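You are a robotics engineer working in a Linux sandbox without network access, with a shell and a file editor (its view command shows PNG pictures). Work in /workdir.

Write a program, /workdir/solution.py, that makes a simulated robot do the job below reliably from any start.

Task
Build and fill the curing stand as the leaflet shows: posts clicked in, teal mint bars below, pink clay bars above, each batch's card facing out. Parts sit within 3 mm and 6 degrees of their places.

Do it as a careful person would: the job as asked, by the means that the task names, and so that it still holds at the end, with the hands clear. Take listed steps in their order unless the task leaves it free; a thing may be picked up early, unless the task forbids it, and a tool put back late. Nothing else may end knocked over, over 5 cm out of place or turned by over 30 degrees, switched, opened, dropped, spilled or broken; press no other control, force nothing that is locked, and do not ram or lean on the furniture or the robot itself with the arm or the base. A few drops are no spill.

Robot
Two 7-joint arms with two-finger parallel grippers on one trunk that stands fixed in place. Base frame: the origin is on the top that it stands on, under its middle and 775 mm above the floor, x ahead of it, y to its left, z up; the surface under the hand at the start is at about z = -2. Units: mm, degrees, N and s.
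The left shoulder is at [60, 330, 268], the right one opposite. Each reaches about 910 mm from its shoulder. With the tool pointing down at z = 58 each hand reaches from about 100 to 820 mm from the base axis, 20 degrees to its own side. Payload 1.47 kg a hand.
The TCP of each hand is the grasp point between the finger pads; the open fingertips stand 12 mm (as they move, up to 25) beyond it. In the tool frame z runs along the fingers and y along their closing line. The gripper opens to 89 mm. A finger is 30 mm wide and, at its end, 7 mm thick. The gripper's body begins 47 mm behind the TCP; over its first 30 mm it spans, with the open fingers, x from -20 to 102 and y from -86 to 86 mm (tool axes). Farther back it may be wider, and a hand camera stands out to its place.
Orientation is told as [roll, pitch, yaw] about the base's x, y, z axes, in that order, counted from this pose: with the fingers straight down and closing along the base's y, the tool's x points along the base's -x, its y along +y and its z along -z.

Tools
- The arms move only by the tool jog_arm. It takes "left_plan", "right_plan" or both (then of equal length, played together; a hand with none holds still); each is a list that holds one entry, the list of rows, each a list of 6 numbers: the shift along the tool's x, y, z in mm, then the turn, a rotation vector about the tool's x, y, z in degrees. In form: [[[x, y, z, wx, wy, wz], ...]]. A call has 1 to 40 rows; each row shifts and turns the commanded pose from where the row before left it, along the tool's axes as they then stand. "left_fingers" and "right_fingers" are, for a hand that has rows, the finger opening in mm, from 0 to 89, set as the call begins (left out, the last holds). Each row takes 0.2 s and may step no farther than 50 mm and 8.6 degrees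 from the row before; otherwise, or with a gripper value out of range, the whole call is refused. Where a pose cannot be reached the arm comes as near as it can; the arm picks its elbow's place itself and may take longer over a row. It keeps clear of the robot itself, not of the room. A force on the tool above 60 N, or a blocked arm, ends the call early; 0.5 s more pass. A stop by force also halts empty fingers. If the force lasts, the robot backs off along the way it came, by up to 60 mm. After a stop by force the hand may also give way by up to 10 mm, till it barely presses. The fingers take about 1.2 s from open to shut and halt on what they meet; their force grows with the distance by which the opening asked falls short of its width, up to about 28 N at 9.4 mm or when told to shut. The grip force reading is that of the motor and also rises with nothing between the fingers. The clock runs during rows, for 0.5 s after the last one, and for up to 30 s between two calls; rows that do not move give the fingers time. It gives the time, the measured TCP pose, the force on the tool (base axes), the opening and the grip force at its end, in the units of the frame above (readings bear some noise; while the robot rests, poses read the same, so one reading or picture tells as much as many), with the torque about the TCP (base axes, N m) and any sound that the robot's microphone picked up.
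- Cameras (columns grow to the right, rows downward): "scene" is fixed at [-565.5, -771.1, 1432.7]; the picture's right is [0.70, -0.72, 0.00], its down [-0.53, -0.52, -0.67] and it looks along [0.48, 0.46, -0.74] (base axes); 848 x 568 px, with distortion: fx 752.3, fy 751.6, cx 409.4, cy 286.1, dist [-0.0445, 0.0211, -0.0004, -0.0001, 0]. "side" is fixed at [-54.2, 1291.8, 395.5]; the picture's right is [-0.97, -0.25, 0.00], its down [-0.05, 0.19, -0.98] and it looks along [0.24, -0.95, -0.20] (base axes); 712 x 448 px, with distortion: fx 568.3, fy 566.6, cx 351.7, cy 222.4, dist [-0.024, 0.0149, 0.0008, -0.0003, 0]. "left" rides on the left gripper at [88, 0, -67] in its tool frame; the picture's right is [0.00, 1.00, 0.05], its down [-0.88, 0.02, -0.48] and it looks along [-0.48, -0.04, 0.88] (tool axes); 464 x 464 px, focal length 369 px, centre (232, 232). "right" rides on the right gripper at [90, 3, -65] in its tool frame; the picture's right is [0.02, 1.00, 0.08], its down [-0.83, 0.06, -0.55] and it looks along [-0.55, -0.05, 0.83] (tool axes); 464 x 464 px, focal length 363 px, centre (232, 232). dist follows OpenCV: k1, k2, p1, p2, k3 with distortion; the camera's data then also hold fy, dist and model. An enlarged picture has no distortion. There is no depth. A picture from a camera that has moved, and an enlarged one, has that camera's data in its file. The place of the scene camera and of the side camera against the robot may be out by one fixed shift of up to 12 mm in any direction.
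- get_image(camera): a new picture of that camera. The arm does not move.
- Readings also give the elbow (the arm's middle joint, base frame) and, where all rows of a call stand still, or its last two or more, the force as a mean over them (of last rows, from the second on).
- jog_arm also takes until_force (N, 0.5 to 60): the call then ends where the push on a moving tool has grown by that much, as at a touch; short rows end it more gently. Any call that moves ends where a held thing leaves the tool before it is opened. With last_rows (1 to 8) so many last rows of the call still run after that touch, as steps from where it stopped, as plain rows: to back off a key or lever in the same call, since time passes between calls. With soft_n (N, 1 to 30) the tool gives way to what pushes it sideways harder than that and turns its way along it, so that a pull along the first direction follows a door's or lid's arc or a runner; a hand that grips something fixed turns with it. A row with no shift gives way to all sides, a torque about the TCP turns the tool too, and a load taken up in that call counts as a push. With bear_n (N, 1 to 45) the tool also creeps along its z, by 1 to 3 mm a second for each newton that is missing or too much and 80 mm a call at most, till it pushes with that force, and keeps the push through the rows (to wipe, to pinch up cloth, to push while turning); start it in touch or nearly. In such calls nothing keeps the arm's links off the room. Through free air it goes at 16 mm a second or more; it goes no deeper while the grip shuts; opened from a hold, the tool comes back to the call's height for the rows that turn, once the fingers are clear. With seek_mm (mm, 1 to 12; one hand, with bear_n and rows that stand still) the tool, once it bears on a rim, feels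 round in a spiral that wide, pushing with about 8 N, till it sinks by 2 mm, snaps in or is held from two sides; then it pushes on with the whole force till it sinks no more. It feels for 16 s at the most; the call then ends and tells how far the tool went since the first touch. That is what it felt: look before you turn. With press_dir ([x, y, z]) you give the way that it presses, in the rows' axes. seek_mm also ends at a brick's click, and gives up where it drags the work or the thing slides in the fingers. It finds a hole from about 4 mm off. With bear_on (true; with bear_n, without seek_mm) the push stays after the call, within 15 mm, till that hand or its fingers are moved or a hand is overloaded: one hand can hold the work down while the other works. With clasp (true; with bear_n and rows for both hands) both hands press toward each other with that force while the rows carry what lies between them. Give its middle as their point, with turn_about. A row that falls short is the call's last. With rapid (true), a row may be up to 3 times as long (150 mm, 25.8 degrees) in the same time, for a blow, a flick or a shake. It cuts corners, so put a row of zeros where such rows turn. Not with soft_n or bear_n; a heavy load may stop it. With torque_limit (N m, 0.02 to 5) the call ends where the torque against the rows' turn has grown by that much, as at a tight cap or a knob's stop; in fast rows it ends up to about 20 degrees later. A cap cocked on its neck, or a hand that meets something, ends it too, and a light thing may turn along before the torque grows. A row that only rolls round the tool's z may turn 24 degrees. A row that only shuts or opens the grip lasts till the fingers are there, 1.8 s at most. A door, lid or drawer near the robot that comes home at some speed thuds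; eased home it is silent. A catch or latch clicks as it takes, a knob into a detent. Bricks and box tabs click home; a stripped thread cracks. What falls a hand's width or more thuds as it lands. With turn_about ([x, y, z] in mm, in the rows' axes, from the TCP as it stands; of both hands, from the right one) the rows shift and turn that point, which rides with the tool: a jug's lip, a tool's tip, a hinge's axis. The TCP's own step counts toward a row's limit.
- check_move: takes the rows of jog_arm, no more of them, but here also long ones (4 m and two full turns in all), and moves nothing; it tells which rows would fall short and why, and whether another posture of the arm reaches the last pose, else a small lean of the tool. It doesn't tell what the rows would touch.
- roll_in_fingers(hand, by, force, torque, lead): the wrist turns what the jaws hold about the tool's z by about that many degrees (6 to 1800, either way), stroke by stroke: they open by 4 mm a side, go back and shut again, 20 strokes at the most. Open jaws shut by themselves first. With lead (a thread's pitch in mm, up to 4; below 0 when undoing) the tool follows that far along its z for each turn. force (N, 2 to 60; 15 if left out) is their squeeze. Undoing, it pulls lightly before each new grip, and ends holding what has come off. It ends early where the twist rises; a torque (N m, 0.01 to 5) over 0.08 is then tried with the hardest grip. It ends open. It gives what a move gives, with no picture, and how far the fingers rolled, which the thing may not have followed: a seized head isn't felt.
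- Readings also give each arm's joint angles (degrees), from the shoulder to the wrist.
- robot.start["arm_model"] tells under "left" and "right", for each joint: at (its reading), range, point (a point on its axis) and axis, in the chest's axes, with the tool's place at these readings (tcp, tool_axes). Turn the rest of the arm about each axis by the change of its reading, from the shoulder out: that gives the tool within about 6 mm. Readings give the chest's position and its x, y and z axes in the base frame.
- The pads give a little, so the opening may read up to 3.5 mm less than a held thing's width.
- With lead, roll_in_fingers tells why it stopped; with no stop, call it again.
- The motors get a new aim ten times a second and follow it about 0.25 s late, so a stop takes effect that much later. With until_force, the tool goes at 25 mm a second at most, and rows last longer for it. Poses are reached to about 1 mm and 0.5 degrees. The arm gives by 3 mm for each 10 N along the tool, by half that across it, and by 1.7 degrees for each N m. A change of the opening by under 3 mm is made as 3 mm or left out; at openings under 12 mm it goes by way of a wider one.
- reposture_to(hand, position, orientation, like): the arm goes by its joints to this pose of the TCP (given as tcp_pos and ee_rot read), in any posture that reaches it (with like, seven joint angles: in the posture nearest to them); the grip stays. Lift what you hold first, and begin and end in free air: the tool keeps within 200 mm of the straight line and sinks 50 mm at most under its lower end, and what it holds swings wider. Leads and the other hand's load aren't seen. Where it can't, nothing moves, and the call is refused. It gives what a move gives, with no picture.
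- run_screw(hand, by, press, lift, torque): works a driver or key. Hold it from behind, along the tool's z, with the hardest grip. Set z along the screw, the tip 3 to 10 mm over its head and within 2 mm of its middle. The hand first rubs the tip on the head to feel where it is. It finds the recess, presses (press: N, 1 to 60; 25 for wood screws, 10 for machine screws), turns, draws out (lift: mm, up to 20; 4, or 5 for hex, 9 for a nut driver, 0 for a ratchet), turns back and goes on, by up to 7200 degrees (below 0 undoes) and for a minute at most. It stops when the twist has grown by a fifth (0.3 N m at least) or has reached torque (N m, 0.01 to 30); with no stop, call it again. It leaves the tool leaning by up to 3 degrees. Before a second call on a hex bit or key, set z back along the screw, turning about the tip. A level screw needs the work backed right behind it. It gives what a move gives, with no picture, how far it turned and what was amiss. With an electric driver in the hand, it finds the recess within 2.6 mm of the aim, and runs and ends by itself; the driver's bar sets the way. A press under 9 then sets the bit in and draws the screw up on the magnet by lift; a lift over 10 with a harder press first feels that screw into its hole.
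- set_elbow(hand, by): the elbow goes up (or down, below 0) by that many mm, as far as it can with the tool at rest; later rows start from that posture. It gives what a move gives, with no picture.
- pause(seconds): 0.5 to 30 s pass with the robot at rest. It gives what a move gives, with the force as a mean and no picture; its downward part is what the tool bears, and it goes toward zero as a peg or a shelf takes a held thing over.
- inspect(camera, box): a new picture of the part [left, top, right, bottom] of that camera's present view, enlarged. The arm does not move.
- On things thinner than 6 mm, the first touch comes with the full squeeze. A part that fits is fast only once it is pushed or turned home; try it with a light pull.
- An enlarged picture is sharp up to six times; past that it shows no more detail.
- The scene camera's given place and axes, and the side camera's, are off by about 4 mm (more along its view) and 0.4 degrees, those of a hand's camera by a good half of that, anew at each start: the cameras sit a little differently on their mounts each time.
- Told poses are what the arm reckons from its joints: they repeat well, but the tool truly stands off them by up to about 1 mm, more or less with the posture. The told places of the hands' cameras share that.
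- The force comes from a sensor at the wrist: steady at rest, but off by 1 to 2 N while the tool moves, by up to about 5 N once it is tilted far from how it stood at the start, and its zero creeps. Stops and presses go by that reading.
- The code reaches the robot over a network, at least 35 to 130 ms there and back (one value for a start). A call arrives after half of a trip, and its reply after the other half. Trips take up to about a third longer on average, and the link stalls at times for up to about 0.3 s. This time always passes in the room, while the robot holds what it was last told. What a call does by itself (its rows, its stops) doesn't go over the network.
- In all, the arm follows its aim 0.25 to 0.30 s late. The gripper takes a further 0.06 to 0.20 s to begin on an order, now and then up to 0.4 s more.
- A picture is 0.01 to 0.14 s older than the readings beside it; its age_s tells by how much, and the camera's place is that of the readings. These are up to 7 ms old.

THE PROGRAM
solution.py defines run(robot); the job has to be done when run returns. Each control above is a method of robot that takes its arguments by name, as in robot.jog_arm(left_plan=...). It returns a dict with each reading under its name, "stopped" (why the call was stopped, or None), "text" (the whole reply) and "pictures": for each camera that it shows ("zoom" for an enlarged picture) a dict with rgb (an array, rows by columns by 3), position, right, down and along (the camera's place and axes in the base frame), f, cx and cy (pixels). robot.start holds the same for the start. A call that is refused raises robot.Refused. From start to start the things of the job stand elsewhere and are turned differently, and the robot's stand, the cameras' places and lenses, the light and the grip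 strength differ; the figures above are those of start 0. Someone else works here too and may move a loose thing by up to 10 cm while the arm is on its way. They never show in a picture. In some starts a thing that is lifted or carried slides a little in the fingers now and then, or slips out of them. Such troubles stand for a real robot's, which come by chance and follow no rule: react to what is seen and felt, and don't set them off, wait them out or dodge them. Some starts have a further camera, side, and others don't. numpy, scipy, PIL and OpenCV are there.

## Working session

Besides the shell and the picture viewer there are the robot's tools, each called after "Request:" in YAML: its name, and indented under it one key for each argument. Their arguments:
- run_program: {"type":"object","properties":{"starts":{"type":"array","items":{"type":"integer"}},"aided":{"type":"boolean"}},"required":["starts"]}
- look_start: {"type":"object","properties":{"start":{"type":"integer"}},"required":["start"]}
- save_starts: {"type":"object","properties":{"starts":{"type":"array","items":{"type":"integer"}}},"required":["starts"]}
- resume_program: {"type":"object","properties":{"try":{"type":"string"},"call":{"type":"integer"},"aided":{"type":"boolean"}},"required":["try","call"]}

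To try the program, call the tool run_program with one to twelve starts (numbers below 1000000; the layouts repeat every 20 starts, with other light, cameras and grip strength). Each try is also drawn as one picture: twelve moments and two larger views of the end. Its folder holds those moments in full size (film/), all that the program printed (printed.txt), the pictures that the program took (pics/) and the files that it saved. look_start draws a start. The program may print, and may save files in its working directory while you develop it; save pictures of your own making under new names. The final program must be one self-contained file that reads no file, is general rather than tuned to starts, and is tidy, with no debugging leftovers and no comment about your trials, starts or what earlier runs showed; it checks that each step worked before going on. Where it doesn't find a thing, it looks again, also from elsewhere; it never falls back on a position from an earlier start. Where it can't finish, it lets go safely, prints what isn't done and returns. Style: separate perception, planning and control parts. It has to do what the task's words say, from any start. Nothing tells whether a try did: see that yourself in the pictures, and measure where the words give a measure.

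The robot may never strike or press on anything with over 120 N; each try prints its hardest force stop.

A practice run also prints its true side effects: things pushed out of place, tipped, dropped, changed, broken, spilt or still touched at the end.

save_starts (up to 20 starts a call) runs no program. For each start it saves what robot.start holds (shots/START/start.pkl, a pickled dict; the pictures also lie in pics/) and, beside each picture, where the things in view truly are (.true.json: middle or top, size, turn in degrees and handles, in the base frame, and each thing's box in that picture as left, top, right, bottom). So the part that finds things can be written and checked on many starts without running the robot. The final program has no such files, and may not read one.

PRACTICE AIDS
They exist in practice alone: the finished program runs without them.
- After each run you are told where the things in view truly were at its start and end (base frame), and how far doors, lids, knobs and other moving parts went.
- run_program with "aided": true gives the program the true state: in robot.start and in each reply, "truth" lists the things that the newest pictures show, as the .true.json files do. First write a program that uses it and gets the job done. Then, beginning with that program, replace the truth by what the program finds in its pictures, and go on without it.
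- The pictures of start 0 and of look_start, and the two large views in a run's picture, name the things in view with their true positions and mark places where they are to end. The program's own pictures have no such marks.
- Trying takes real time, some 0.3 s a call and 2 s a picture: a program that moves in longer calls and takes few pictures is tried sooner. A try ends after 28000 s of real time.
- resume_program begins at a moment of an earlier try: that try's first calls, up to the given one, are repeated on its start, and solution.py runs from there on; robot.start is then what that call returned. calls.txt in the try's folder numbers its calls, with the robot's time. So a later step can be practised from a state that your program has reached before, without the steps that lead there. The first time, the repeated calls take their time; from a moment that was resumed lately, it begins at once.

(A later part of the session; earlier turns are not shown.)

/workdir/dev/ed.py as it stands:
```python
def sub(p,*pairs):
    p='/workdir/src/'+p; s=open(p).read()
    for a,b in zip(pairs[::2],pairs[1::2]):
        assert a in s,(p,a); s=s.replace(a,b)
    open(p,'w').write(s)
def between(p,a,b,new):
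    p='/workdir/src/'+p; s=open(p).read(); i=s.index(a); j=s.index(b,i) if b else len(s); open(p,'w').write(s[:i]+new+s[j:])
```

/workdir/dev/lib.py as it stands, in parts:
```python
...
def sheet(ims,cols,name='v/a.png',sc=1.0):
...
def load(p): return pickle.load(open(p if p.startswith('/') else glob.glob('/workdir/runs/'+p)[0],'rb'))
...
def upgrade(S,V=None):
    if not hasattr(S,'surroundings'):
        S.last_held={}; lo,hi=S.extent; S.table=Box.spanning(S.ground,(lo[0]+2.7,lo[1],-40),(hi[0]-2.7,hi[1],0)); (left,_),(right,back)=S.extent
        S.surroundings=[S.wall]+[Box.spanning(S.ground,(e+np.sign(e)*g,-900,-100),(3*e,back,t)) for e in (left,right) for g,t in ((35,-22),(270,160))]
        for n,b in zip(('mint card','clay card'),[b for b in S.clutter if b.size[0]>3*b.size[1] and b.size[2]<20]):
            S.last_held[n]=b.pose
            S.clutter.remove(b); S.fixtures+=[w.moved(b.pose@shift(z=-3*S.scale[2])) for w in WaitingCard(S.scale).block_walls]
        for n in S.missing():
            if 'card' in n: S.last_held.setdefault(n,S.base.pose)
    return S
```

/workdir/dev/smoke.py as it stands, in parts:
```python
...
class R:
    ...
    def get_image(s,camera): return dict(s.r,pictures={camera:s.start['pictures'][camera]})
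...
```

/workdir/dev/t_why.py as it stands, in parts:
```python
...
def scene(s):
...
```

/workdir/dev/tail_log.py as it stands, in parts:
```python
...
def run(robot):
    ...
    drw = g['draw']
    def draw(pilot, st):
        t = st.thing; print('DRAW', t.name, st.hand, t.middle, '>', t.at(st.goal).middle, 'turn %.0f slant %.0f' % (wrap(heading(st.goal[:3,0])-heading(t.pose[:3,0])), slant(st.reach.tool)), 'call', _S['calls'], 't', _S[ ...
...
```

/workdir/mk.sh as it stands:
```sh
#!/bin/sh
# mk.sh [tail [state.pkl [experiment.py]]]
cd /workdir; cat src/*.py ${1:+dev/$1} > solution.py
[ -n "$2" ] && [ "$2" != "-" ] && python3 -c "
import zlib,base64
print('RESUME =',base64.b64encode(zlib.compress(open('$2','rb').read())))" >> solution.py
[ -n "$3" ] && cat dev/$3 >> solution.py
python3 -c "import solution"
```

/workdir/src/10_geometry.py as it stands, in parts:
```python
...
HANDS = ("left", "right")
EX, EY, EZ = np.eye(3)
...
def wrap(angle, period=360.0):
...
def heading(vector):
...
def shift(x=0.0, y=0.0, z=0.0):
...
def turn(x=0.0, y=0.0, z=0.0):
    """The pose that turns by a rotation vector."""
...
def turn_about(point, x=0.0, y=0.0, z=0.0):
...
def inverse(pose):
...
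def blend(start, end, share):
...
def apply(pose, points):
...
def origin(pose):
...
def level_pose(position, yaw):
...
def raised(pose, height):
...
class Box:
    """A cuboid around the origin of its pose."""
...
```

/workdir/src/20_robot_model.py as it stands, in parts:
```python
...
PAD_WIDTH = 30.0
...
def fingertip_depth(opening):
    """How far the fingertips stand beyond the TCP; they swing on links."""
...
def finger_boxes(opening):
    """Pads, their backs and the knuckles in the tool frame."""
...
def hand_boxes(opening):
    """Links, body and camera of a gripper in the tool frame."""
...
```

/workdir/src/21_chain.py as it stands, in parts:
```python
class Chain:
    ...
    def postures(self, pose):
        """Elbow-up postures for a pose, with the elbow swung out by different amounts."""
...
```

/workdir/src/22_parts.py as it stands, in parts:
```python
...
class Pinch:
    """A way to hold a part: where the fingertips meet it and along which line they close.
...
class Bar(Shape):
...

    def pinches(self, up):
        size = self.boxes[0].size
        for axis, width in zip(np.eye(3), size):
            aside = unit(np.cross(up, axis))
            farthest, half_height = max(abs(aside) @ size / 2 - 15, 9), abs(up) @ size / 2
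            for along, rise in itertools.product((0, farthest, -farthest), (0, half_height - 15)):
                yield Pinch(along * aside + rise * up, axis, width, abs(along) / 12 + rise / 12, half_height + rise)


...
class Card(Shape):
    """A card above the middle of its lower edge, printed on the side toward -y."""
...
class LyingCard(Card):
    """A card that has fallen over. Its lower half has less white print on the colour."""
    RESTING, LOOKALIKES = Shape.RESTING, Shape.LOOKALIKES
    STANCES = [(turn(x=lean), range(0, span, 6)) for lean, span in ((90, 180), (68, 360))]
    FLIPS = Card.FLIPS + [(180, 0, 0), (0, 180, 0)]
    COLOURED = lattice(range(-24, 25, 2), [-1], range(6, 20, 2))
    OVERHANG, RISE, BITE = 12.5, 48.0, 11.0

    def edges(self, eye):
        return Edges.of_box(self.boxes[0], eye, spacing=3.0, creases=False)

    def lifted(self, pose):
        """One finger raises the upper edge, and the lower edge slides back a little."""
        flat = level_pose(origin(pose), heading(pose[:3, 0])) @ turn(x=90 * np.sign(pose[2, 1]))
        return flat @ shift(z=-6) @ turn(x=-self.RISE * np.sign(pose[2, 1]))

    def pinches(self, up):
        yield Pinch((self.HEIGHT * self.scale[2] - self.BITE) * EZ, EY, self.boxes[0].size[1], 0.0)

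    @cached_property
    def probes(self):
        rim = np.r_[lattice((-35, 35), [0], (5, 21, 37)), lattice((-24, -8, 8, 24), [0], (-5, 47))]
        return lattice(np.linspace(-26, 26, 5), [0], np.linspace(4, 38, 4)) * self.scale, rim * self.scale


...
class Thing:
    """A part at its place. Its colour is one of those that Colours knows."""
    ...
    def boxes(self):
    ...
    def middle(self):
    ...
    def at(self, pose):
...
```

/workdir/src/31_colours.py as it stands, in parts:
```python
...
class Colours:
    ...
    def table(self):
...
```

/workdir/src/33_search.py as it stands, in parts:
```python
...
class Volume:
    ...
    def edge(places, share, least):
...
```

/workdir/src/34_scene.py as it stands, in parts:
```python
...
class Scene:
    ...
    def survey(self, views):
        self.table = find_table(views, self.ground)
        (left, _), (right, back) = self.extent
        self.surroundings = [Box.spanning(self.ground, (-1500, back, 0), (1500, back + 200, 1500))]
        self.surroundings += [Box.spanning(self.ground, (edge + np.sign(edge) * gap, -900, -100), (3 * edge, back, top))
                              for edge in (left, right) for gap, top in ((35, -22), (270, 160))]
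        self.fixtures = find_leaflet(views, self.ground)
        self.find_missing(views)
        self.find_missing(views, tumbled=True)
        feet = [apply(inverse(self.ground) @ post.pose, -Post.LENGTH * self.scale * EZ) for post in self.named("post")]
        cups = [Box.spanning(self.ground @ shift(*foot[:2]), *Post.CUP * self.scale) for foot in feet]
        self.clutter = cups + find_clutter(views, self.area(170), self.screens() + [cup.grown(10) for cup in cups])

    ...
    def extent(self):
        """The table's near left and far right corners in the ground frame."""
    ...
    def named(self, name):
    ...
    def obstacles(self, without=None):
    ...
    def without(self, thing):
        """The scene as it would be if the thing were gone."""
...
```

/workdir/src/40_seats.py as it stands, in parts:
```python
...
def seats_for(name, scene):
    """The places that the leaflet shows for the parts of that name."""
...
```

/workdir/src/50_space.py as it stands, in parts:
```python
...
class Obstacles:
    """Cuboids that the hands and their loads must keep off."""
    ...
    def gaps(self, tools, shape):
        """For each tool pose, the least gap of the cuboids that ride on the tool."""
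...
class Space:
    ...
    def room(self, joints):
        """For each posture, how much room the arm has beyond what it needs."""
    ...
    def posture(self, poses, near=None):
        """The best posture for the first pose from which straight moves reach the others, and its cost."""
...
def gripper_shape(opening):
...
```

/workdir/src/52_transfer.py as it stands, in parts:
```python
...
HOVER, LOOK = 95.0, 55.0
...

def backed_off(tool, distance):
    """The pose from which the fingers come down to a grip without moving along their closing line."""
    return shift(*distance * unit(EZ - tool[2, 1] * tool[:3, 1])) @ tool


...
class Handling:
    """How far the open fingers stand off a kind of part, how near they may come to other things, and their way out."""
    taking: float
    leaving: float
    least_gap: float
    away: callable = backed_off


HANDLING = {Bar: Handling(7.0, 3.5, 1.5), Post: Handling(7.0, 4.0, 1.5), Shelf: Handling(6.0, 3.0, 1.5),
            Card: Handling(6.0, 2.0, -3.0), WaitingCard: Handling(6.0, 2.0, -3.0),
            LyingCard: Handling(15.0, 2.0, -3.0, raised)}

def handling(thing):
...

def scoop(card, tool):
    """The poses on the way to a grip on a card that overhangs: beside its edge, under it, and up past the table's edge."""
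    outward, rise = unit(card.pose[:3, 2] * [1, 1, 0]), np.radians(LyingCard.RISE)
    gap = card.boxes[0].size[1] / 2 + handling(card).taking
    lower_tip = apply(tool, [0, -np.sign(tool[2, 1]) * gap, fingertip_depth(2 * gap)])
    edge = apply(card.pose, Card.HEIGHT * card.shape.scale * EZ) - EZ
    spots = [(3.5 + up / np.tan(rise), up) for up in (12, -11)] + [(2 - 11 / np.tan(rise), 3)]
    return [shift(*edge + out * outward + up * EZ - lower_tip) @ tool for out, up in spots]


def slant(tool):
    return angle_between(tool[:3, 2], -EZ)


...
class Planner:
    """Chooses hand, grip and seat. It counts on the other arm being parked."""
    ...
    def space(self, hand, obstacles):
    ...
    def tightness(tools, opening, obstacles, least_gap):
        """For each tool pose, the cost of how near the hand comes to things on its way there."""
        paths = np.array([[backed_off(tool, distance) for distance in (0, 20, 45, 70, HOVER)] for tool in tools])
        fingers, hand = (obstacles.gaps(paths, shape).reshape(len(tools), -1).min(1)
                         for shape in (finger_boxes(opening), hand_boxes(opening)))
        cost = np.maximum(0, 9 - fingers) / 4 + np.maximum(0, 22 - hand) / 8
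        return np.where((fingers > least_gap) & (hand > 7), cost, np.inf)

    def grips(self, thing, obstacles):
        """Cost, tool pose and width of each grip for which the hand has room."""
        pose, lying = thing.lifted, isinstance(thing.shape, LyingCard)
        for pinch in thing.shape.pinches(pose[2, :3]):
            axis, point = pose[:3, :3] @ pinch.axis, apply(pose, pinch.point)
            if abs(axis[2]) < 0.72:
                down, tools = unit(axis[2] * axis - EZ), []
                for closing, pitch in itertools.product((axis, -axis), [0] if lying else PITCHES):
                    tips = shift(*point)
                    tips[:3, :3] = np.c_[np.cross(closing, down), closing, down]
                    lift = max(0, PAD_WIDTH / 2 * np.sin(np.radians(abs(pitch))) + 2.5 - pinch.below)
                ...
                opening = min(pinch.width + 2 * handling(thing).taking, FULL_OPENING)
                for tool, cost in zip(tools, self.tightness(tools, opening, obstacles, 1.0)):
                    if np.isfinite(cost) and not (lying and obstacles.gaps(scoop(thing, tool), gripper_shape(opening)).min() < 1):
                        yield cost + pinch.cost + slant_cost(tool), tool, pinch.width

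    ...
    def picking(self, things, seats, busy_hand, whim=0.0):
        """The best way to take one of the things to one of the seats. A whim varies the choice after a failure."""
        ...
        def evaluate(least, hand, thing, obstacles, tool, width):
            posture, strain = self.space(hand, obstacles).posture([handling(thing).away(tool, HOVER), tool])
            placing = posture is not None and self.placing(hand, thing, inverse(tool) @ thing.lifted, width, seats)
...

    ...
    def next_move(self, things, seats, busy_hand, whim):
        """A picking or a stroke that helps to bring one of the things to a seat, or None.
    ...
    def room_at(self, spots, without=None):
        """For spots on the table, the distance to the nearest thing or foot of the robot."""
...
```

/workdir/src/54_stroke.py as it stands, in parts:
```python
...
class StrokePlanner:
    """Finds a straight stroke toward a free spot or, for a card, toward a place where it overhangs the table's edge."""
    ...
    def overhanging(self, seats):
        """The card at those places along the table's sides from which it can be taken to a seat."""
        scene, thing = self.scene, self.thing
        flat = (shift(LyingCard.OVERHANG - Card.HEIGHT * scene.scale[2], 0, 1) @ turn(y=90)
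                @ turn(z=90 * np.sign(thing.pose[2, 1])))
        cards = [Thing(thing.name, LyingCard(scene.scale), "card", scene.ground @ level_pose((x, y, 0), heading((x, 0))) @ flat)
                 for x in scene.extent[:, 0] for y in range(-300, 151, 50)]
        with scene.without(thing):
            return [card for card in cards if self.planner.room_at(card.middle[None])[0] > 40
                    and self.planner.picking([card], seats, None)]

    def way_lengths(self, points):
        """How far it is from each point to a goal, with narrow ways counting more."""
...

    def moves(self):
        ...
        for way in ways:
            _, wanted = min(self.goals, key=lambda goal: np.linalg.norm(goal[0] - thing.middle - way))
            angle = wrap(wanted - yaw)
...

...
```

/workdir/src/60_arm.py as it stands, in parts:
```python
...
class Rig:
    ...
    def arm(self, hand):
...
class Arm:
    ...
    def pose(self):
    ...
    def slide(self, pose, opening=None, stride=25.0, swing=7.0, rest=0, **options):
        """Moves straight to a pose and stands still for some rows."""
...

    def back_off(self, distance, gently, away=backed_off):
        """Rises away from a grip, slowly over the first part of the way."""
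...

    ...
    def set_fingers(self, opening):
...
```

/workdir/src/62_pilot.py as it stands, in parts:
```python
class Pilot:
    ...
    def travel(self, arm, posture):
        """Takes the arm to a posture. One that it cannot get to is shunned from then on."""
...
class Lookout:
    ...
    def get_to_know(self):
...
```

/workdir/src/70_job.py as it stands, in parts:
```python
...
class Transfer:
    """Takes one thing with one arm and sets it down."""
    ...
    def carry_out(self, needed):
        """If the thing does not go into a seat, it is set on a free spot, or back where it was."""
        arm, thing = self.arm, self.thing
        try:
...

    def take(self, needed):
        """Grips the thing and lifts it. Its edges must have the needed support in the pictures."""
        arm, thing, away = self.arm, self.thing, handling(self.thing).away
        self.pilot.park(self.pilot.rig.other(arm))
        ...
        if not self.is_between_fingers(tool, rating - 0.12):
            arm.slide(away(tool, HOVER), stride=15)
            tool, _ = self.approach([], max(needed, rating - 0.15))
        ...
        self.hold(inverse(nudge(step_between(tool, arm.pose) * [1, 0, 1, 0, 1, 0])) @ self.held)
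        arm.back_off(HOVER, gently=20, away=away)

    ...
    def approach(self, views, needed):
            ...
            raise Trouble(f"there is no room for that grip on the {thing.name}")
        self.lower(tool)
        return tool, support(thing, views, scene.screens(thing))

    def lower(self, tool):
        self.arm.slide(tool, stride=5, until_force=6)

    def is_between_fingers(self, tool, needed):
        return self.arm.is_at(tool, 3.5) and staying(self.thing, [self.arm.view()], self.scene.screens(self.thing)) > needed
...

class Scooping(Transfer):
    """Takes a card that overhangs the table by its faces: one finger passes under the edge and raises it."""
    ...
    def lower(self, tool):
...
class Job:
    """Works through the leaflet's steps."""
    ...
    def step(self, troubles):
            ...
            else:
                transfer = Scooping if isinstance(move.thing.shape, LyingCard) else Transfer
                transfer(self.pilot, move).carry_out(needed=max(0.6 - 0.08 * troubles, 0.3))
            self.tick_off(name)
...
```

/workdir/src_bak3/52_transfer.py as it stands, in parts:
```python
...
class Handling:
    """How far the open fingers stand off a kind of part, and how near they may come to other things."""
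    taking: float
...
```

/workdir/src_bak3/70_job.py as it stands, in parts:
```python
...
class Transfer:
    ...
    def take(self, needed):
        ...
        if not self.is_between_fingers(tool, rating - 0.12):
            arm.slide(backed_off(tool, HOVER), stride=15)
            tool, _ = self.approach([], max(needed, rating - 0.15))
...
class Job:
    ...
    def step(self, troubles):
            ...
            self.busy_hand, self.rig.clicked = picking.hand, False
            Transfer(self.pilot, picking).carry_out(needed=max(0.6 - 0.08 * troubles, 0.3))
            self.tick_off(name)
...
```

View /workdir/v/a.png

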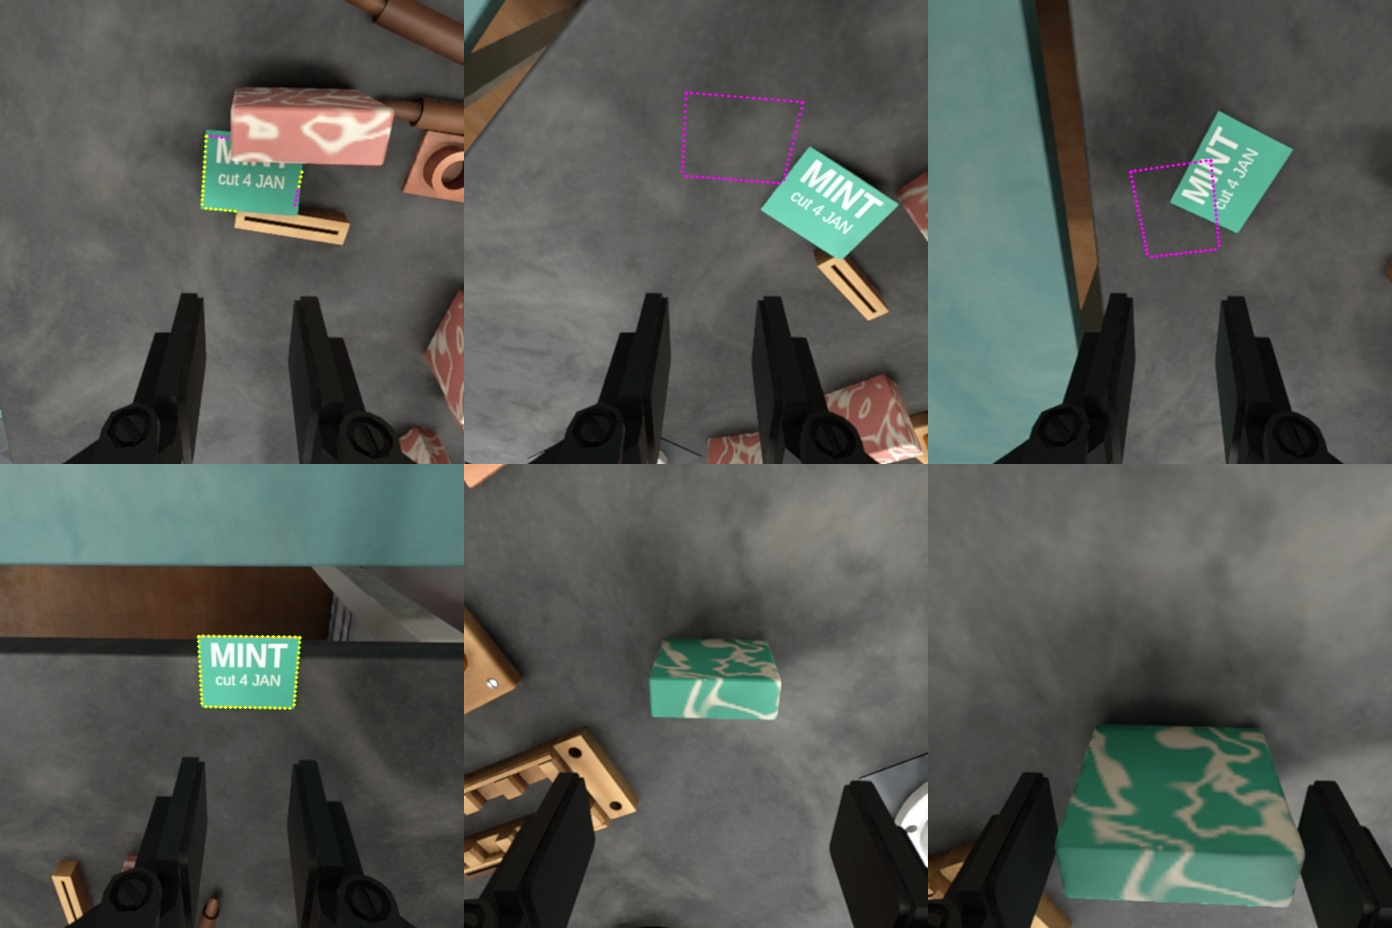

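```bash
cd /workdir && wc -l runs/031_start0/calls.txt; head -3 runs/031_start0/calls.txt | cut -c1-150; grep -n " 77[0-9]\.[0-9]" runs/031_start0/calls.txt | cut -c1-120 | head; ls runs/031_start0 | grep state04; ls runs/031_start0/pics | grep png | head -3; ls runs/031_start0/pics | grep png | tail -2
```

```text
698 runs/031_start0/calls.txt
1 0.1 s get_image
2 0.2 s get_image
3 1.9 s reposture_to
475:475 772.8 s jog_arm
476:476 775.0 s jog_arm
477:477 775.0 s get_image
478:478 776.0 s reposture_to
479:479 777.3 s reposture_to
480:480 779.3 s jog_arm
481:481 779.4 s get_image
state0413.pkl
state0421.pkl
state0429.pkl
state0453.pkl
state0477.pkl
state0489.pkl
241_left.png
242_left.png
243_right.png
747_left.png
755_scene.png
```

```bash
cd /workdir && cat > dev/x_scoop.py <<'E'
def experiment(robot):
    job = Job(robot); job.scene = scene = job.lookout.get_to_know(); pilot = job.pilot
    card = scene.named('mint card')[0]
    pk = pilot.planner.next_move([card], seats_for('mint card', scene), 'left', 0)
    T = Scooping(pilot, pk); arm = T.arm; n = [0]
    def look(tag):
        r = robot.get_image(camera=arm.hand); n[0] += 1
        cv2.imwrite('x%02d.png' % n[0], r['pictures'][arm.hand]['rgb'][:, :, ::-1])
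        print('X', tag, origin(arm.pose), arm.opening, [(x['centre'], x['tilt']) for x in r['truth'] if x['name'] == 'mint card'])
    pilot.travel(arm, pk.reach.posture); arm.set_fingers(T.opening); look('hover')
    tool = pk.reach.tool; a, b, c = scoop(card, tool)
    for tag, p in (('a', a), ('b', b), ('bc', blend(b, c, .5)), ('c', c), ('ct', blend(c, tool, .5)), ('t', tool)):
        arm.slide(p, stride=8 if tag == 'a' else 2); look(tag)
    for w in (24, 16, 0): arm.set_fingers(w); look(w)
E
./mk.sh tail_log.py runs/031_start0/state0477.pkl x_scoop.py
```

```text
(no output)
```

Request:
resume_program:
  try: "031_start0"
  call: 477
  aided: true

```text
start 0: the program ran to its end; ended at 793 s after 24 calls; force stops 0; side effects: none; picture: runs/032_start0/film.png
truly, at the start (base frame, mm): upper shelf middle [241.0, 34.0, 9.0], turned -95.0 degrees; mint soap bar middle [480.0, -347.0, 27.0], turned -5.0 degrees; mint soap bar middle [283.0, -261.0, 27.0], turned -161.0 degrees; mint soap bar middle [186.0, 390.0, 27.0], turned -25.0 degrees; mint soap bar middle [236.0, -287.0, 27.0], turned 170.0 degrees; mint soap bar middle [66.0, -215.0, 27.0], turned 153.0 degrees; mint soap bar middle [363.0, -201.0, 27.0], turned -158.0 degrees; mint card middle [418.0, 413.0, 24.0], turned -93.0 degrees; clay soap bar middle [204.0, 272.0, 27.0], turned -112.0 degrees; clay soap bar middle [347.0, 281.0, 27.0], turned 88.0 degrees; clay soap bar middle [477.0, 421.0, 27.0], turned 7.0 degrees; clay soap bar middle [552.0, -190.0, 27.0], turned -82.0 degrees; clay soap bar middle [128.0, 204.0, 27.0], turned 163.0 degrees; clay soap bar middle [294.0, 235.0, 27.0], turned -155.0 degrees; clay card middle [381.0, -312.0, 24.0], turned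 -93.0 degrees; shelf post middle [456.0, 270.0, 64.0], turned -93.0 degrees
truly, at the end (base frame, mm): upper shelf middle [241.0, 34.0, 9.0], turned -95.0 degrees; mint soap bar middle [383.0, -61.0, 46.0], turned 87.0 degrees; mint soap bar middle [388.0, 18.0, 50.0], turned 87.0 degrees; mint soap bar middle [393.0, 141.0, 44.0], turned -2.0 degrees; mint soap bar middle [390.0, 60.0, 49.0], turned -93.0 degrees; mint soap bar middle [405.0, 252.0, 10.0], turned -93.0 degrees; mint soap bar middle [386.0, -19.0, 50.0], turned -93.0 degrees; mint card middle [564.0, 596.0, -1.0], turned -3.0 degrees; clay soap bar middle [204.0, 272.0, 27.0], turned -112.0 degrees; clay soap bar middle [346.0, 285.0, 27.0], turned 96.0 degrees; clay soap bar middle [480.0, 421.0, 27.0], turned 4.0 degrees; clay soap bar middle [552.0, -190.0, 27.0], turned -82.0 degrees; clay soap bar middle [128.0, 204.0, 27.0], turned 163.0 degrees; clay soap bar middle [294.0, 235.0, 27.0], turned -155.0 degrees; clay card middle [406.0, -317.0, 7.0], turned -93.0 degrees; shelf post middle [485.0, 319.0, 6.0], turned 179.0 degrees
```

```bash
cd /workdir && grep -v "^ *$" runs/032_start0/printed.txt | cut -c1-200; python3 - <<'E'
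exec(open('/workdir/dev/lib.py').read())
sheet([cv2.imread(f)[200:,100:364,::-1] for f in sorted(glob.glob('/workdir/runs/032_start0/x*.png'))],5)
E
```

```text
X hover [567.1 614.2 136.4] 31.6 [([564.0, 604.0, -1.0], 90)]
X a [568.1 643.7  39.9] 31.6 [([564.0, 604.0, -1.0], 90)]
X b [566.9 623.6  16.7] 31.6 [([564.0, 604.0, -1.0], 90)]
X bc [567.7 622.5  23.8] 31.6 [([564.0, 599.0, -1.0], 90)]
X c [567.3 622.2  31.4] 31.6 [([564.0, 596.0, -1.0], 90)]
X ct [566.2 617.5  36.2] 31.6 [([564.0, 596.0, -1.0], 90)]
X t [566.7 613.3  41.9] 31.6 [([564.0, 596.0, -1.0], 90)]
X 24 [566.6 613.3  41.8] 23.5 [([564.0, 596.0, -1.0], 90)]
X 16 [566.6 613.3  41.8] 15.6 [([564.0, 596.0, -1.0], 90)]
X 0 [566.6 613.3  41.7] 0.0 [([564.0, 596.0, -1.0], 90)]
TILTS [('upper shelf', 0), ('mint soap bar', 53), ('mint card', 90), ('clay soap bar', 0), ('shelf post', 90), ('clay card', 111)]
END t 793.2 real 20 cpu 1
```

View /workdir/v/a.png

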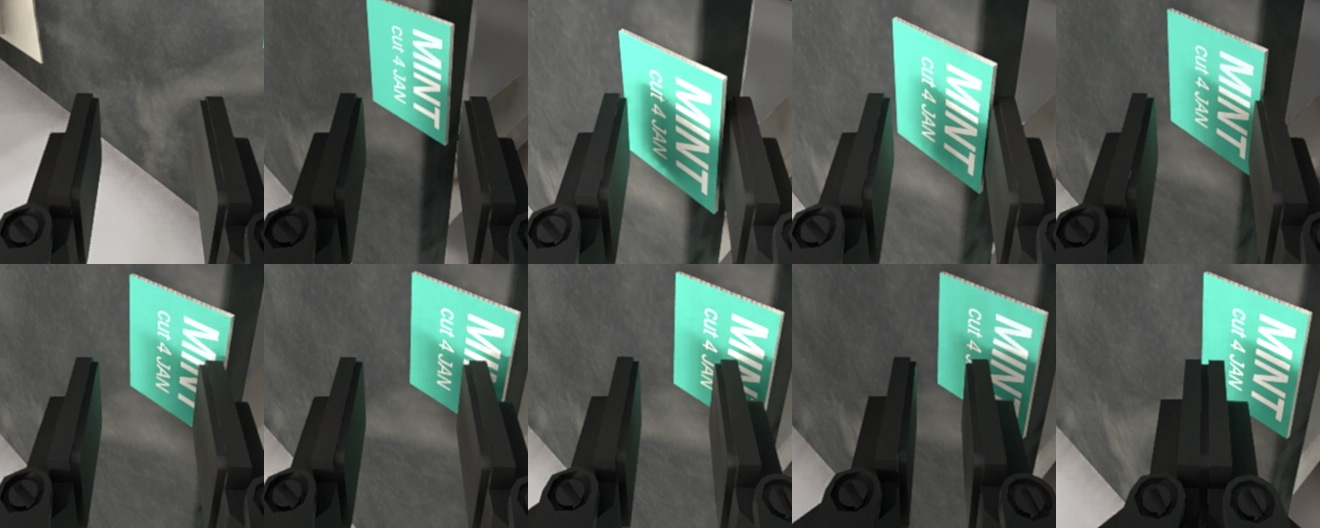

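```bash
cd /workdir && ls runs/032_start0/film; python3 - <<'E'
import pickle
L=pickle.load(open('/workdir/runs/032_start0/log.pkl','rb'))
for c,n,k,r in L[:5]: print(c,n,r.get('time'),[(x['name'],x['centre']) for x in r.get('truth') or [] if 'mint' in x['name']])
exec(open('/workdir/dev/lib.py').read())
fs=sorted(glob.glob('/workdir/runs/032_start0/film/*'))
sheet([cv2.imread(f)[:,:,::-1] for f in (fs[0],fs[6])],2,sc=0.8)
E
```

```text
00_297s.png
01_338s.png
02_358s.png
03_397s.png
04_445s.png
05_493s.png
06_520s.png
07_580s.png
08_643s.png
09_720s.png
10_759s.png
11_793s.png
478 get_image None [('mint soap bar', [383.0, -61.0, 46.0]), ('mint soap bar', [388.0, 18.0, 50.0]), ('mint soap bar', [393.0, 141.0, 44.0]), ('mint soap bar', [390.0, 60.0, 49.0]), ('mint soap bar', [405.0, 252.0, 10.0]), ('mint soap bar', [386.0, -19.0, 50.0]), ('mint card', [564.0, 604.0, -1.0])]
479 get_image None [('mint soap bar', [383.0, -61.0, 46.0]), ('mint soap bar', [388.0, 18.0, 50.0]), ('mint soap bar', [393.0, 141.0, 44.0]), ('mint soap bar', [390.0, 60.0, 49.0]), ('mint soap bar', [405.0, 252.0, 10.0]), ('mint soap bar', [386.0, -19.0, 50.0]), ('mint card', [564.0, 604.0, -1.0])]
480 reposture_to 774.8 [('mint soap bar', [383.0, -61.0, 46.0]), ('mint soap bar', [388.0, 18.0, 50.0]), ('mint soap bar', [393.0, 141.0, 44.0]), ('mint soap bar', [390.0, 60.0, 49.0]), ('mint soap bar', [405.0, 252.0, 10.0]), ('mint soap bar', [386.0, -19.0, 50.0]), ('mint card', [564.0, 604.0, -1.0])]
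481 jog_arm 776.0 [('mint soap bar', [383.0, -61.0, 46.0]), ('mint soap bar', [388.0, 18.0, 50.0]), ('mint soap bar', [393.0, 141.0, 44.0]), ('mint soap bar', [390.0, 60.0, 49.0]), ('mint soap bar', [405.0, 252.0, 10.0]), ('mint soap bar', [386.0, -19.0, 50.0]), ('mint card', [564.0, 604.0, -1.0])]
482 get_image None [('mint soap bar', [383.0, -61.0, 46.0]), ('mint soap bar', [388.0, 18.0, 50.0]), ('mint soap bar', [393.0, 141.0, 44.0]), ('mint soap bar', [390.0, 60.0, 49.0]), ('mint soap bar', [405.0, 252.0, 10.0]), ('mint soap bar', [386.0, -19.0, 50.0]), ('mint card', [564.0, 604.0, -1.0])]
```

View /workdir/v/a.png

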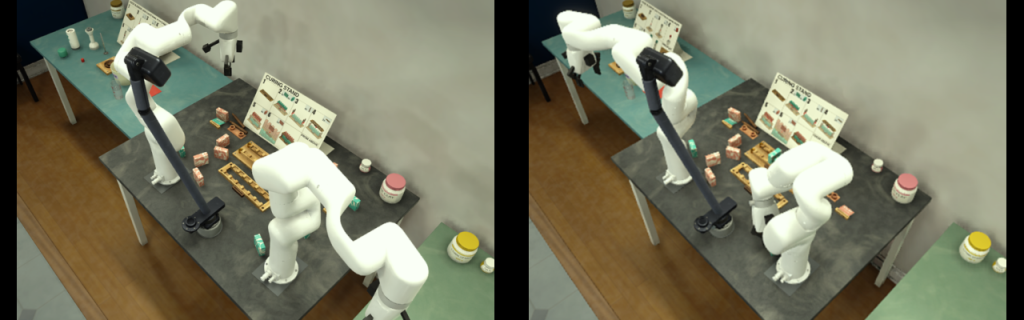

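```bash
cd /workdir && python3 - <<'E'
exec(open('/workdir/dev/ed.py').read())
sub('22_parts.py','OVERHANG, RISE, BITE = 12.5, 48.0, 11.0','OVERHANG, RISE, BITE = 14.0, 31.0, 12.0')
between('22_parts.py','''        """One finger raises the upper edge''','    def pinches','''        """One finger raises the upper edge and takes it along a little."""
        side = np.sign(pose[2, 1])
        flat = level_pose(origin(pose) + 18 * EZ, heading(pose[:3, 0])) @ turn(x=90 * side) @ shift(z=-9)
        return flat @ turn_about((self.HEIGHT * self.scale[2] - self.BITE) * EZ, x=-self.RISE * side)

''')
sub('52_transfer.py','Handling(15.0, 2.0, -3.0, raised)','Handling(19.0, 2.0, -3.0, raised)',
'beside its edge, under it, and up past the table\'s edge.','beside its edge, and then under it.',
'''    spots = [(3.5 + up / np.tan(rise), up) for up in (12, -11)] + [(2 - 11 / np.tan(rise), 3)]
    return [shift(*edge + out * outward + up * EZ - lower_tip) @ tool for out, up in spots]''',
'''    return [shift(*edge + out * outward + (out * np.tan(rise) - 1.5) * EZ - lower_tip) @ tool
            for out in (15, (lower_tip - edge) @ outward)]''','if abs(axis[2]) < 0.72:','if lying or abs(axis[2]) < 0.72:')
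sub('34_scene.py','(35, -22)','(35, -27)')
for f in ('dev/lib.py','dev/tail_log.py'):
    s=open(f).read().replace('(35,-22)','(35,-27)').replace("    return S\n","    S.surroundings=[Box(raised(b.pose,-5),b.size) if abs(b.size[2]-78)<.1 else b for b in S.surroundings]\n    return S\n"); open(f,'w').write(s)
s=open('dev/x_scoop.py').read().replace('a, b, c = scoop','a, b = scoop').replace("('bc', blend(b, c, .5)), ('c', c), ('ct', blend(c, tool, .5))","('bt', blend(b, tool, .5))").replace('(24, 16, 0)','(28, 14, 0)')+"    arm.back_off(60, 20, raised); look('up')\n"
open('dev/x_scoop.py','w').write(s)
E
./mk.sh tail_log.py runs/031_start0/state0477.pkl x_scoop.py
```

```text
(no output)
```

Request:
resume_program:
  try: "031_start0"
  call: 477
  aided: true

```text
start 0: the program ran to its end; ended at 773 s after 3 calls; force stops 0; side effects: none; picture: runs/033_start0/film.png
truly, at the start (base frame, mm): upper shelf middle [241.0, 34.0, 9.0], turned -95.0 degrees; mint soap bar middle [480.0, -347.0, 27.0], turned -5.0 degrees; mint soap bar middle [283.0, -261.0, 27.0], turned -161.0 degrees; mint soap bar middle [186.0, 390.0, 27.0], turned -25.0 degrees; mint soap bar middle [236.0, -287.0, 27.0], turned 170.0 degrees; mint soap bar middle [66.0, -215.0, 27.0], turned 153.0 degrees; mint soap bar middle [363.0, -201.0, 27.0], turned -158.0 degrees; mint card middle [418.0, 413.0, 24.0], turned -93.0 degrees; clay soap bar middle [204.0, 272.0, 27.0], turned -112.0 degrees; clay soap bar middle [347.0, 281.0, 27.0], turned 88.0 degrees; clay soap bar middle [477.0, 421.0, 27.0], turned 7.0 degrees; clay soap bar middle [552.0, -190.0, 27.0], turned -82.0 degrees; clay soap bar middle [128.0, 204.0, 27.0], turned 163.0 degrees; clay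 soap bar middle [294.0, 235.0, 27.0], turned -155.0 degrees; clay card middle [381.0, -312.0, 24.0], turned -93.0 degrees; shelf post middle [456.0, 270.0, 64.0], turned -93.0 degrees
truly, at the end (base frame, mm): upper shelf middle [241.0, 34.0, 9.0], turned -95.0 degrees; mint soap bar middle [383.0, -61.0, 46.0], turned 87.0 degrees; mint soap bar middle [388.0, 18.0, 50.0], turned 87.0 degrees; mint soap bar middle [393.0, 141.0, 44.0], turned -2.0 degrees; mint soap bar middle [390.0, 60.0, 49.0], turned -93.0 degrees; mint soap bar middle [405.0, 252.0, 10.0], turned -93.0 degrees; mint soap bar middle [386.0, -19.0, 50.0], turned -93.0 degrees; mint card middle [564.0, 604.0, -1.0], turned -1.0 degrees; clay soap bar middle [204.0, 272.0, 27.0], turned -112.0 degrees; clay soap bar middle [346.0, 285.0, 27.0], turned 96.0 degrees; clay soap bar middle [480.0, 421.0, 27.0], turned 4.0 degrees; clay soap bar middle [552.0, -190.0, 27.0], turned -82.0 degrees; clay soap bar middle [128.0, 204.0, 27.0], turned 163.0 degrees; clay soap bar middle [294.0, 235.0, 27.0], turned -155.0 degrees; clay card middle [406.0, -317.0, 7.0], turned -93.0 degrees; shelf post middle [485.0, 319.0, 6.0], turned 179.0 degrees
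```

```bash
cd /workdir && grep -v "^ *$" runs/033_start0/printed.txt | cut -c1-200; python3 - <<'E'
exec(open('/workdir/dev/lib.py').read())
sheet([cv2.imread(f)[200:,100:364,::-1] for f in sorted(glob.glob('/workdir/runs/033_start0/x*.png'))[1:]],4)
E
```

```text
Traceback (most recent call last):
  File "solution.py", line 2859, in run
    try: g.get('experiment', _run)(robot)
         ~~~~~~~~~~~~~~~~~~~~~~~~~^^^^^^^
  File "solution.py", line 2875, in experiment
    T = Scooping(pilot, pk); arm = T.arm; n = [0]
  File "solution.py", line 2449, in __init__
    self.arm = pilot.rig.arm(picking.hand)
                             ^^^^^^^^^^^^
AttributeError: 'NoneType' object has no attribute 'hand'
TILTS [('upper shelf', 0), ('mint soap bar', 53), ('mint card', 90), ('clay soap bar', 0), ('clay card', 111), ('shelf post', 90)]
END t 0 real 3 cpu 1Traceback (most recent call last):
  File "<stdin>", line 2, in <module>
  File "<string>", line 16, in sheet
IndexError: list index out of range
```

View /workdir/v/a.png

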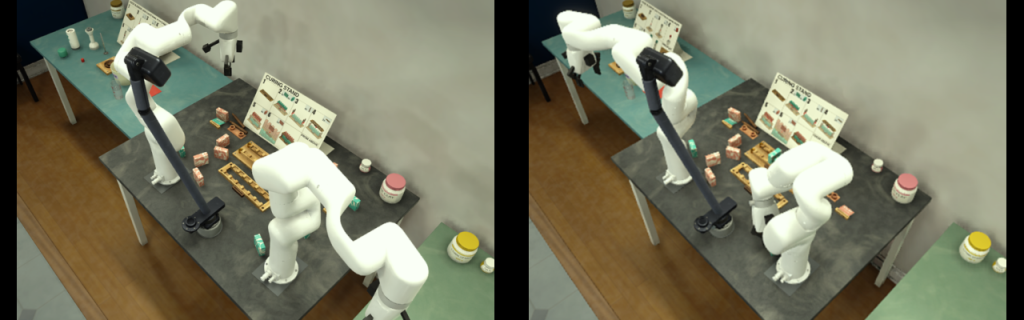

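```bash
cd /workdir && cat > /tmp/b.py <<'E'
exec(open('/workdir/dev/lib.py').read())
np.set_printoptions(precision=1)
S=upgrade(load('031_start0/state0477.pkl')['scene']); P=Planner(S,CHAINS,{h:[] for h in HANDS}); t=S.named('mint card')[0]; O=S.obstacles(t); h='left'
for c,tool,w in P.grips(t,Obstacles([S.fixtures[0]])):
    print(apply(inverse(S.ground),[apply(p,[0,-np.sign(tool[2,1])*20,fingertip_depth(40)]) for p in scoop(t,tool)+[tool]])-[S.extent[0,0],0,0])
    print(O.gaps(scoop(t,tool)+[tool],finger_boxes(40)),O.gaps(scoop(t,tool)+[tool],hand_boxes(40)))
    J=CHAINS[h].postures(tool); sp=P.space(h,O); print(J[:2],sp.room(J) if len(J) else 0,sp.posture([raised(tool,HOVER),tool]))
print(apply(inverse(S.ground),t.middle),[apply(inverse(S.ground),g[0]) for g in StrokePlanner(P,t,seats_for('mint card',S)).goals])
E
python3 /tmp/b.py
```

```text
[[-27.4 149.6   7.7]
 [ -2.  149.7  -7.6]
 [ -2.  149.7   2.3]]
[27.   2.   2.9] [21.   5.7 15.6]
[] 0 (None, inf)
[[-27.4 149.6   7.7]
 [ -2.  149.7  -7.6]
 [ -2.  149.7   2.3]]
[27.   2.   2.9] [21.   5.7 15.6]
[] 0 (None, inf)
[-561.2  149.7    1.2] []
```

```bash
cd /workdir && cat > /tmp/b.py <<'E'
exec(open('/workdir/dev/lib.py').read())
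np.set_printoptions(precision=0)
fs={int(f.split('start')[1].split('/')[0])%20:f for f in sorted(glob.glob('/workdir/runs/0[12]*/state00*.pkl')+glob.glob('/workdir/runs/0[12]*/state010*.pkl'))}
for s,f in sorted(fs.items()):
    S=upgrade(load(f)['scene']); P=Planner(S,CHAINS,{h:[] for h in HANDS}); t=S.named('mint card')[0]; t.pose=t.pose@turn(x=90); t.shape=LyingCard(S.scale)
    sp=StrokePlanner(P,t,seats_for('mint card',S)); g=[apply(inverse(S.ground),x[0]) for x in sp.goals]; sh=[apply(inverse(S.ground),c.shoulder)[:2] for c in CHAINS.values()]
    print(s,round(sh[0][0]-S.extent[0,0]),round(S.extent[1,0]-sh[1][0]),'L',[round(x[1]) for x in g if x[0]<0],'R',[round(x[1]) for x in g if x[0]>0])
    if s==0:
      flat = (shift(LyingCard.OVERHANG - Card.HEIGHT * S.scale[2], 0, 1) @ turn(y=90) @ turn(z=-90)); x=S.extent[0,0]; h='left'
      for y in (-300,-200,-100,0,100):
        card=Thing(t.name, LyingCard(S.scale), "card", S.ground @ level_pose((x, y, 0), heading((x, 0))) @ flat); o=[]
        for c,tool,w in P.grips(card,S.obstacles(t)):
            J=CHAINS[h].postures(tool); sp=P.space(h,S.obstacles(t))
            o.append((round(c,1),len(J),J[:1],sp.room(J)[:1] if len(J) else None,round(sp.posture([raised(tool,HOVER),tool])[1],1)))
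        print('  ',y,round(P.room_at(card.middle[None])[0]),o)
E
python3 /tmp/b.py
```

```text
0 308 174 L [] R []
   -300 57 [(np.float64(8.2), 9, array([[-82.,  41.,   0., 103.,   4.,  95.,  93.]]), array([-2.]), inf), (np.float64(8.2), 9, array([[-82.,  41.,   0., 103.,   4.,  95., -87.]]), array([-2.]), inf)]
   -200 57 [(np.float64(8.2), 9, array([[-72.,  44.,   0.,  98.,  13.,  96.,  99.]]), array([-2.]), inf), (np.float64(8.2), 9, array([[-72.,  44.,   0.,  98.,  13.,  96., -81.]]), array([-2.]), inf)]
   -100 57 [(np.float64(8.2), 9, array([[-63.,  49.,   0.,  89.,  21.,  98., 106.]]), array([-2.]), inf), (np.float64(8.2), 9, array([[-63.,  49.,   0.,  89.,  21.,  98., -74.]]), array([-2.]), inf)]
   0 57 [(np.float64(8.2), 9, array([[-55.,  58.,   0.,  72.,  28., 103., 115.]]), array([-2.]), inf), (np.float64(8.2), 9, array([[-55.,  58.,   0.,  72.,  28., 103., -65.]]), array([-2.]), inf)]
   100 57 [(np.float64(8.2), 9, array([[-49.,  77.,   0.,  38.,  35., 113., 128.]]), array([-2.]), inf), (np.float64(8.2), 9, array([[-49.,  77.,   0.,  38.,  35., 113., -52.]]), array([-2.]), inf)]
1 367 288 L [] R []
2 305 276 L [] R []
3 82 510 L [] R []
4 447 87 L [] R []
5 477 67 L [] R []
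6 347 217 L [] R []
7 381 313 L [] R []
8 330 300 L [] R []
9 178 512 L [] R []
10 307 387 L [] R []
11 516 179 L [] R []
12 249 308 L [] R []
13 81 649 L [] R []
14 400 99 L [] R []
15 372 283 L [] R []
16 79 771 L [] R []
17 459 180 L [] R []
18 214 435 L [] R []
19 76 565 L [] R []
```

```bash
cd /workdir && python3 - <<'E'
exec(open('/workdir/dev/ed.py').read())
sub('22_parts.py','OVERHANG, RISE, BITE = 14.0, 31.0, 12.0','RISE, BITE = 30.0, 13.0','+ 18 * EZ','+ 16.5 * EZ','shift(z=-9)','shift(z=-19)',
'''        yield Pinch((self.HEIGHT * self.scale[2] - self.BITE) * EZ, EY, self.boxes[0].size[1], 0.0)''',
'''        """At an upper corner, which has to overhang the table."""
        width, thickness, height = self.boxes[0].size
        for side, covered in itertools.product((1, -1), range(12, 25)):
            yield Pinch(np.array([side * ((width + PAD_WIDTH) / 2 - covered), 0, height - self.BITE]), EY, thickness,
                        (24 - covered) / 3)''')
between('52_transfer.py','def scoop(','def slant(','')
sub('52_transfer.py','''            Card: Handling(6.0, 2.0, -3.0), WaitingCard: Handling(6.0, 2.0, -3.0),
            LyingCard: Handling(19.0, 2.0, -3.0, raised)}''','''            Card: Handling(6.0, 2.0, -3.0), WaitingCard: Handling(6.0, 2.0, -3.0), LyingCard: Handling(32.0, 2.0, -3.0)}''',
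'    away: callable = backed_off\n','',', how near they may come to other things, and their way out.',', and how near they may come to other things.',
'handling(thing).away(','backed_off(','self.tightness(tools, opening, obstacles, 1.0)','self.tightness(tools, opening, obstacles, 2.2 if lying else 1.0)',
' and not (lying and obstacles.gaps(scoop(thing, tool), gripper_shape(opening)).min() < 1)','','(hand > 7)','(hand > 5)')
sub('60_arm.py','gently, away=backed_off','gently','[away(','[backed_off(')
sub('70_job.py','arm, thing, away = self.arm, self.thing, handling(self.thing).away','arm, thing = self.arm, self.thing','slide(away(','slide(backed_off(',', away=away','',
'''        self.lower(tool)
''','''        self.arm.slide(tool, stride=5, until_force=6)
''','''    def lower(self, tool):
        self.arm.slide(tool, stride=5, until_force=6)

''','','''                transfer = Scooping if isinstance(move.thing.shape, LyingCard) else Transfer
                transfer(''','                Transfer(')
between('70_job.py','class Scooping','def draw(','')
between('54_stroke.py','''        """The card at those places''','    def way_lengths','''        """The card at those places along the table's sides from which it can be taken to a seat."""
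        scene, thing = self.scene, self.thing
        flat = turn(x=90 * np.sign(thing.pose[2, 1]))
        cards = [Thing(thing.name, LyingCard(scene.scale), "card", scene.ground @ level_pose((x, y, 1), yaw) @ flat)
                 for x in scene.extent[:, 0] + [7, -7] for y in range(-400, 201, 50) for yaw in (0, 180)]
        with scene.without(thing):
            return [card for card in cards if self.planner.room_at(card.middle[None])[0] > 40
                    and self.planner.picking([card], seats, None)]

''')
sub('54_stroke.py','''            _, wanted = min(self.goals, key=lambda goal: np.linalg.norm(goal[0] - thing.middle - way))''',
'''            _, wanted = min(self.goals, key=lambda goal: np.linalg.norm(goal[0] - thing.middle - way) + abs(wrap(goal[1] - yaw)))''')
sub('34_scene.py','(35, -27)','(42, -22)')
for f in ('dev/lib.py','dev/tail_log.py'):
    s=open(f).read().replace('(35,-27)','(42,-22)').replace("Box(raised(b.pose,-5),b.size) if abs(b.size[2]-78)<.1","Box(b.pose,b.size-[14,0,.5]) if abs(b.size[2]-78)<.1"); open(f,'w').write(s)
s=open('/tmp/b.py').read(); s=s[:s.index('    if s==0')].replace("[round(x[1]) for x in g if x[0]<0]","*[round(x[1]) for x in g if x[0]<0]").replace("[round(x[1]) for x in g if x[0]>0]","*[round(x[1]) for x in g if x[0]>0]"); open('/tmp/b.py','w').write(s)
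E
time python3 /tmp/b.py
```

```text
0 308 174 L R
1 367 288 L R
2 305 276 L R
3 82 510 L R
4 447 87 L -420 R
5 477 67 L R
6 347 217 L R
7 381 313 L R
8 330 300 L R
9 178 512 L R
10 307 387 L R
11 516 179 L R
12 249 308 L -421 R -421
13 81 649 L R
14 400 99 L -421 R
15 372 283 L R
16 79 771 L R
17 459 180 L R
18 214 435 L R
19 76 565 L R
real	0m23.179s
user	0m23.311s
sys	0m0.048s
```

```bash
cd /workdir && cat > /tmp/c.py <<'E'
exec(open('/workdir/dev/lib.py').read())
np.set_printoptions(precision=1)
S=upgrade(load('031_start0/state0477.pkl')['scene']); P=Planner(S,CHAINS,{h:[] for h in HANDS}); t=S.named('mint card')[0]; O=S.obstacles(t); h='left'
for y,yaw in ((-200,0),(-200,180),(0,180)):
    c=t.at(S.ground@level_pose((S.extent[0,0]+7,y,1),yaw)@turn(x=-90)); print(y,yaw,P.room_at(c.middle[None]),len(list(P.grips(c,O))))
    for k,(cost,tool,w) in enumerate(P.grips(c,Obstacles([S.fixtures[0]]))):
        g=O.gaps([tool],finger_boxes(66))[0]
        if g>0 and k%6<2:
            J=CHAINS[h].postures(tool); sp=P.space(h,O)
            print('  ',apply(inverse(S.ground),origin(tool))-[S.extent[0,0],0,0],round(g,1),O.gaps([tool],hand_boxes(66)),J[:1],sp.room(J)[:1] if len(J) else 0,sp.posture([backed_off(tool,HOVER),tool])[1])
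E
python3 /tmp/c.py
```

```text
-200 0 [59.2] 0
   [ -21.  -167.9   29.7] 5.5 [3.9] [[-37.9  38.    0.  110.9 -34.5  84.9  70.3]] [63.] 0.05047748942056886
   [ -21.  -167.9   29.7] 5.5 [3.9] [[ -37.9   38.     0.   110.9  -34.5   84.9 -109.7]] [63.] 0.05047748942056888
   [ -18.  -167.9   29.7] 2.5 [3.9] [[-37.6  37.7   0.  111.4 -34.3  84.8  70.5]] [62.5] 0.05075331252557088
   [ -18.  -167.9   29.7] 2.5 [3.9] [[ -37.6   37.7    0.   111.4  -34.3   84.8 -109.5]] [62.5] 0.05075331252557087
-200 180 [59.2] 0
   [ -23.  -232.1   29.7] 7.5 [3.9] [[-99.5  20.4   0.  144.3  69.9  64.3 106.6]] [63.4] 0.1883682761496684
   [ -23.  -232.1   29.7] 7.5 [3.9] [[-99.5  20.4   0.  144.3  69.9  64.3 -73.4]] [63.4] 0.18836827614966828
   [ -20.  -232.1   29.7] 4.5 [3.9] [[-99.5  20.1   0.  144.9  69.9  64.2 106.3]] [62.9] 0.1898758373423238
   [ -20.  -232.1   29.7] 4.5 [3.9] [[-99.5  20.1   0.  144.9  69.9  64.2 -73.7]] [62.9] 0.18987583734232397
   [ -17.  -232.1   29.7] 1.5 [3.9] [[-99.6  19.8   0.  145.4  70.   64.2 106.1]] [62.4] 0.19139214914502306
   [ -17.  -232.1   29.7] 1.5 [3.9] [[-99.6  19.8   0.  145.4  70.   64.2 -73.9]] [62.4] 0.1913921491450228
0 180 [59.2] 0
   [-23.  -32.1  29.7] 7.5 [3.9] [[-63.8  22.4   0.  140.8 103.   54.7 109. ]] [63.4] 0.17954201067585934
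   [-23.  -32.1  29.7] 7.5 [3.9] [[-63.8  22.4   0.  140.8 103.   54.7 -71. ]] [63.4] 0.17954201067585934
   [-20.  -32.1  29.7] 4.5 [3.9] [[-63.6  22.1   0.  141.3 103.4  54.7 108.7]] [62.9] 0.1806660699420072
   [-20.  -32.1  29.7] 4.5 [3.9] [[-63.6  22.1   0.  141.3 103.4  54.7 -71.3]] [62.9] 0.1806660699420073
   [-17.  -32.1  29.7] 1.5 [3.9] [[-63.4  21.8   0.  141.8 103.7  54.7 108.4]] [62.4] 0.1817963750169128
   [-17.  -32.1  29.7] 1.5 [3.9] [[-63.4  21.8   0.  141.8 103.7  54.7 -71.6]] [62.4] 0.18179637501691268
```

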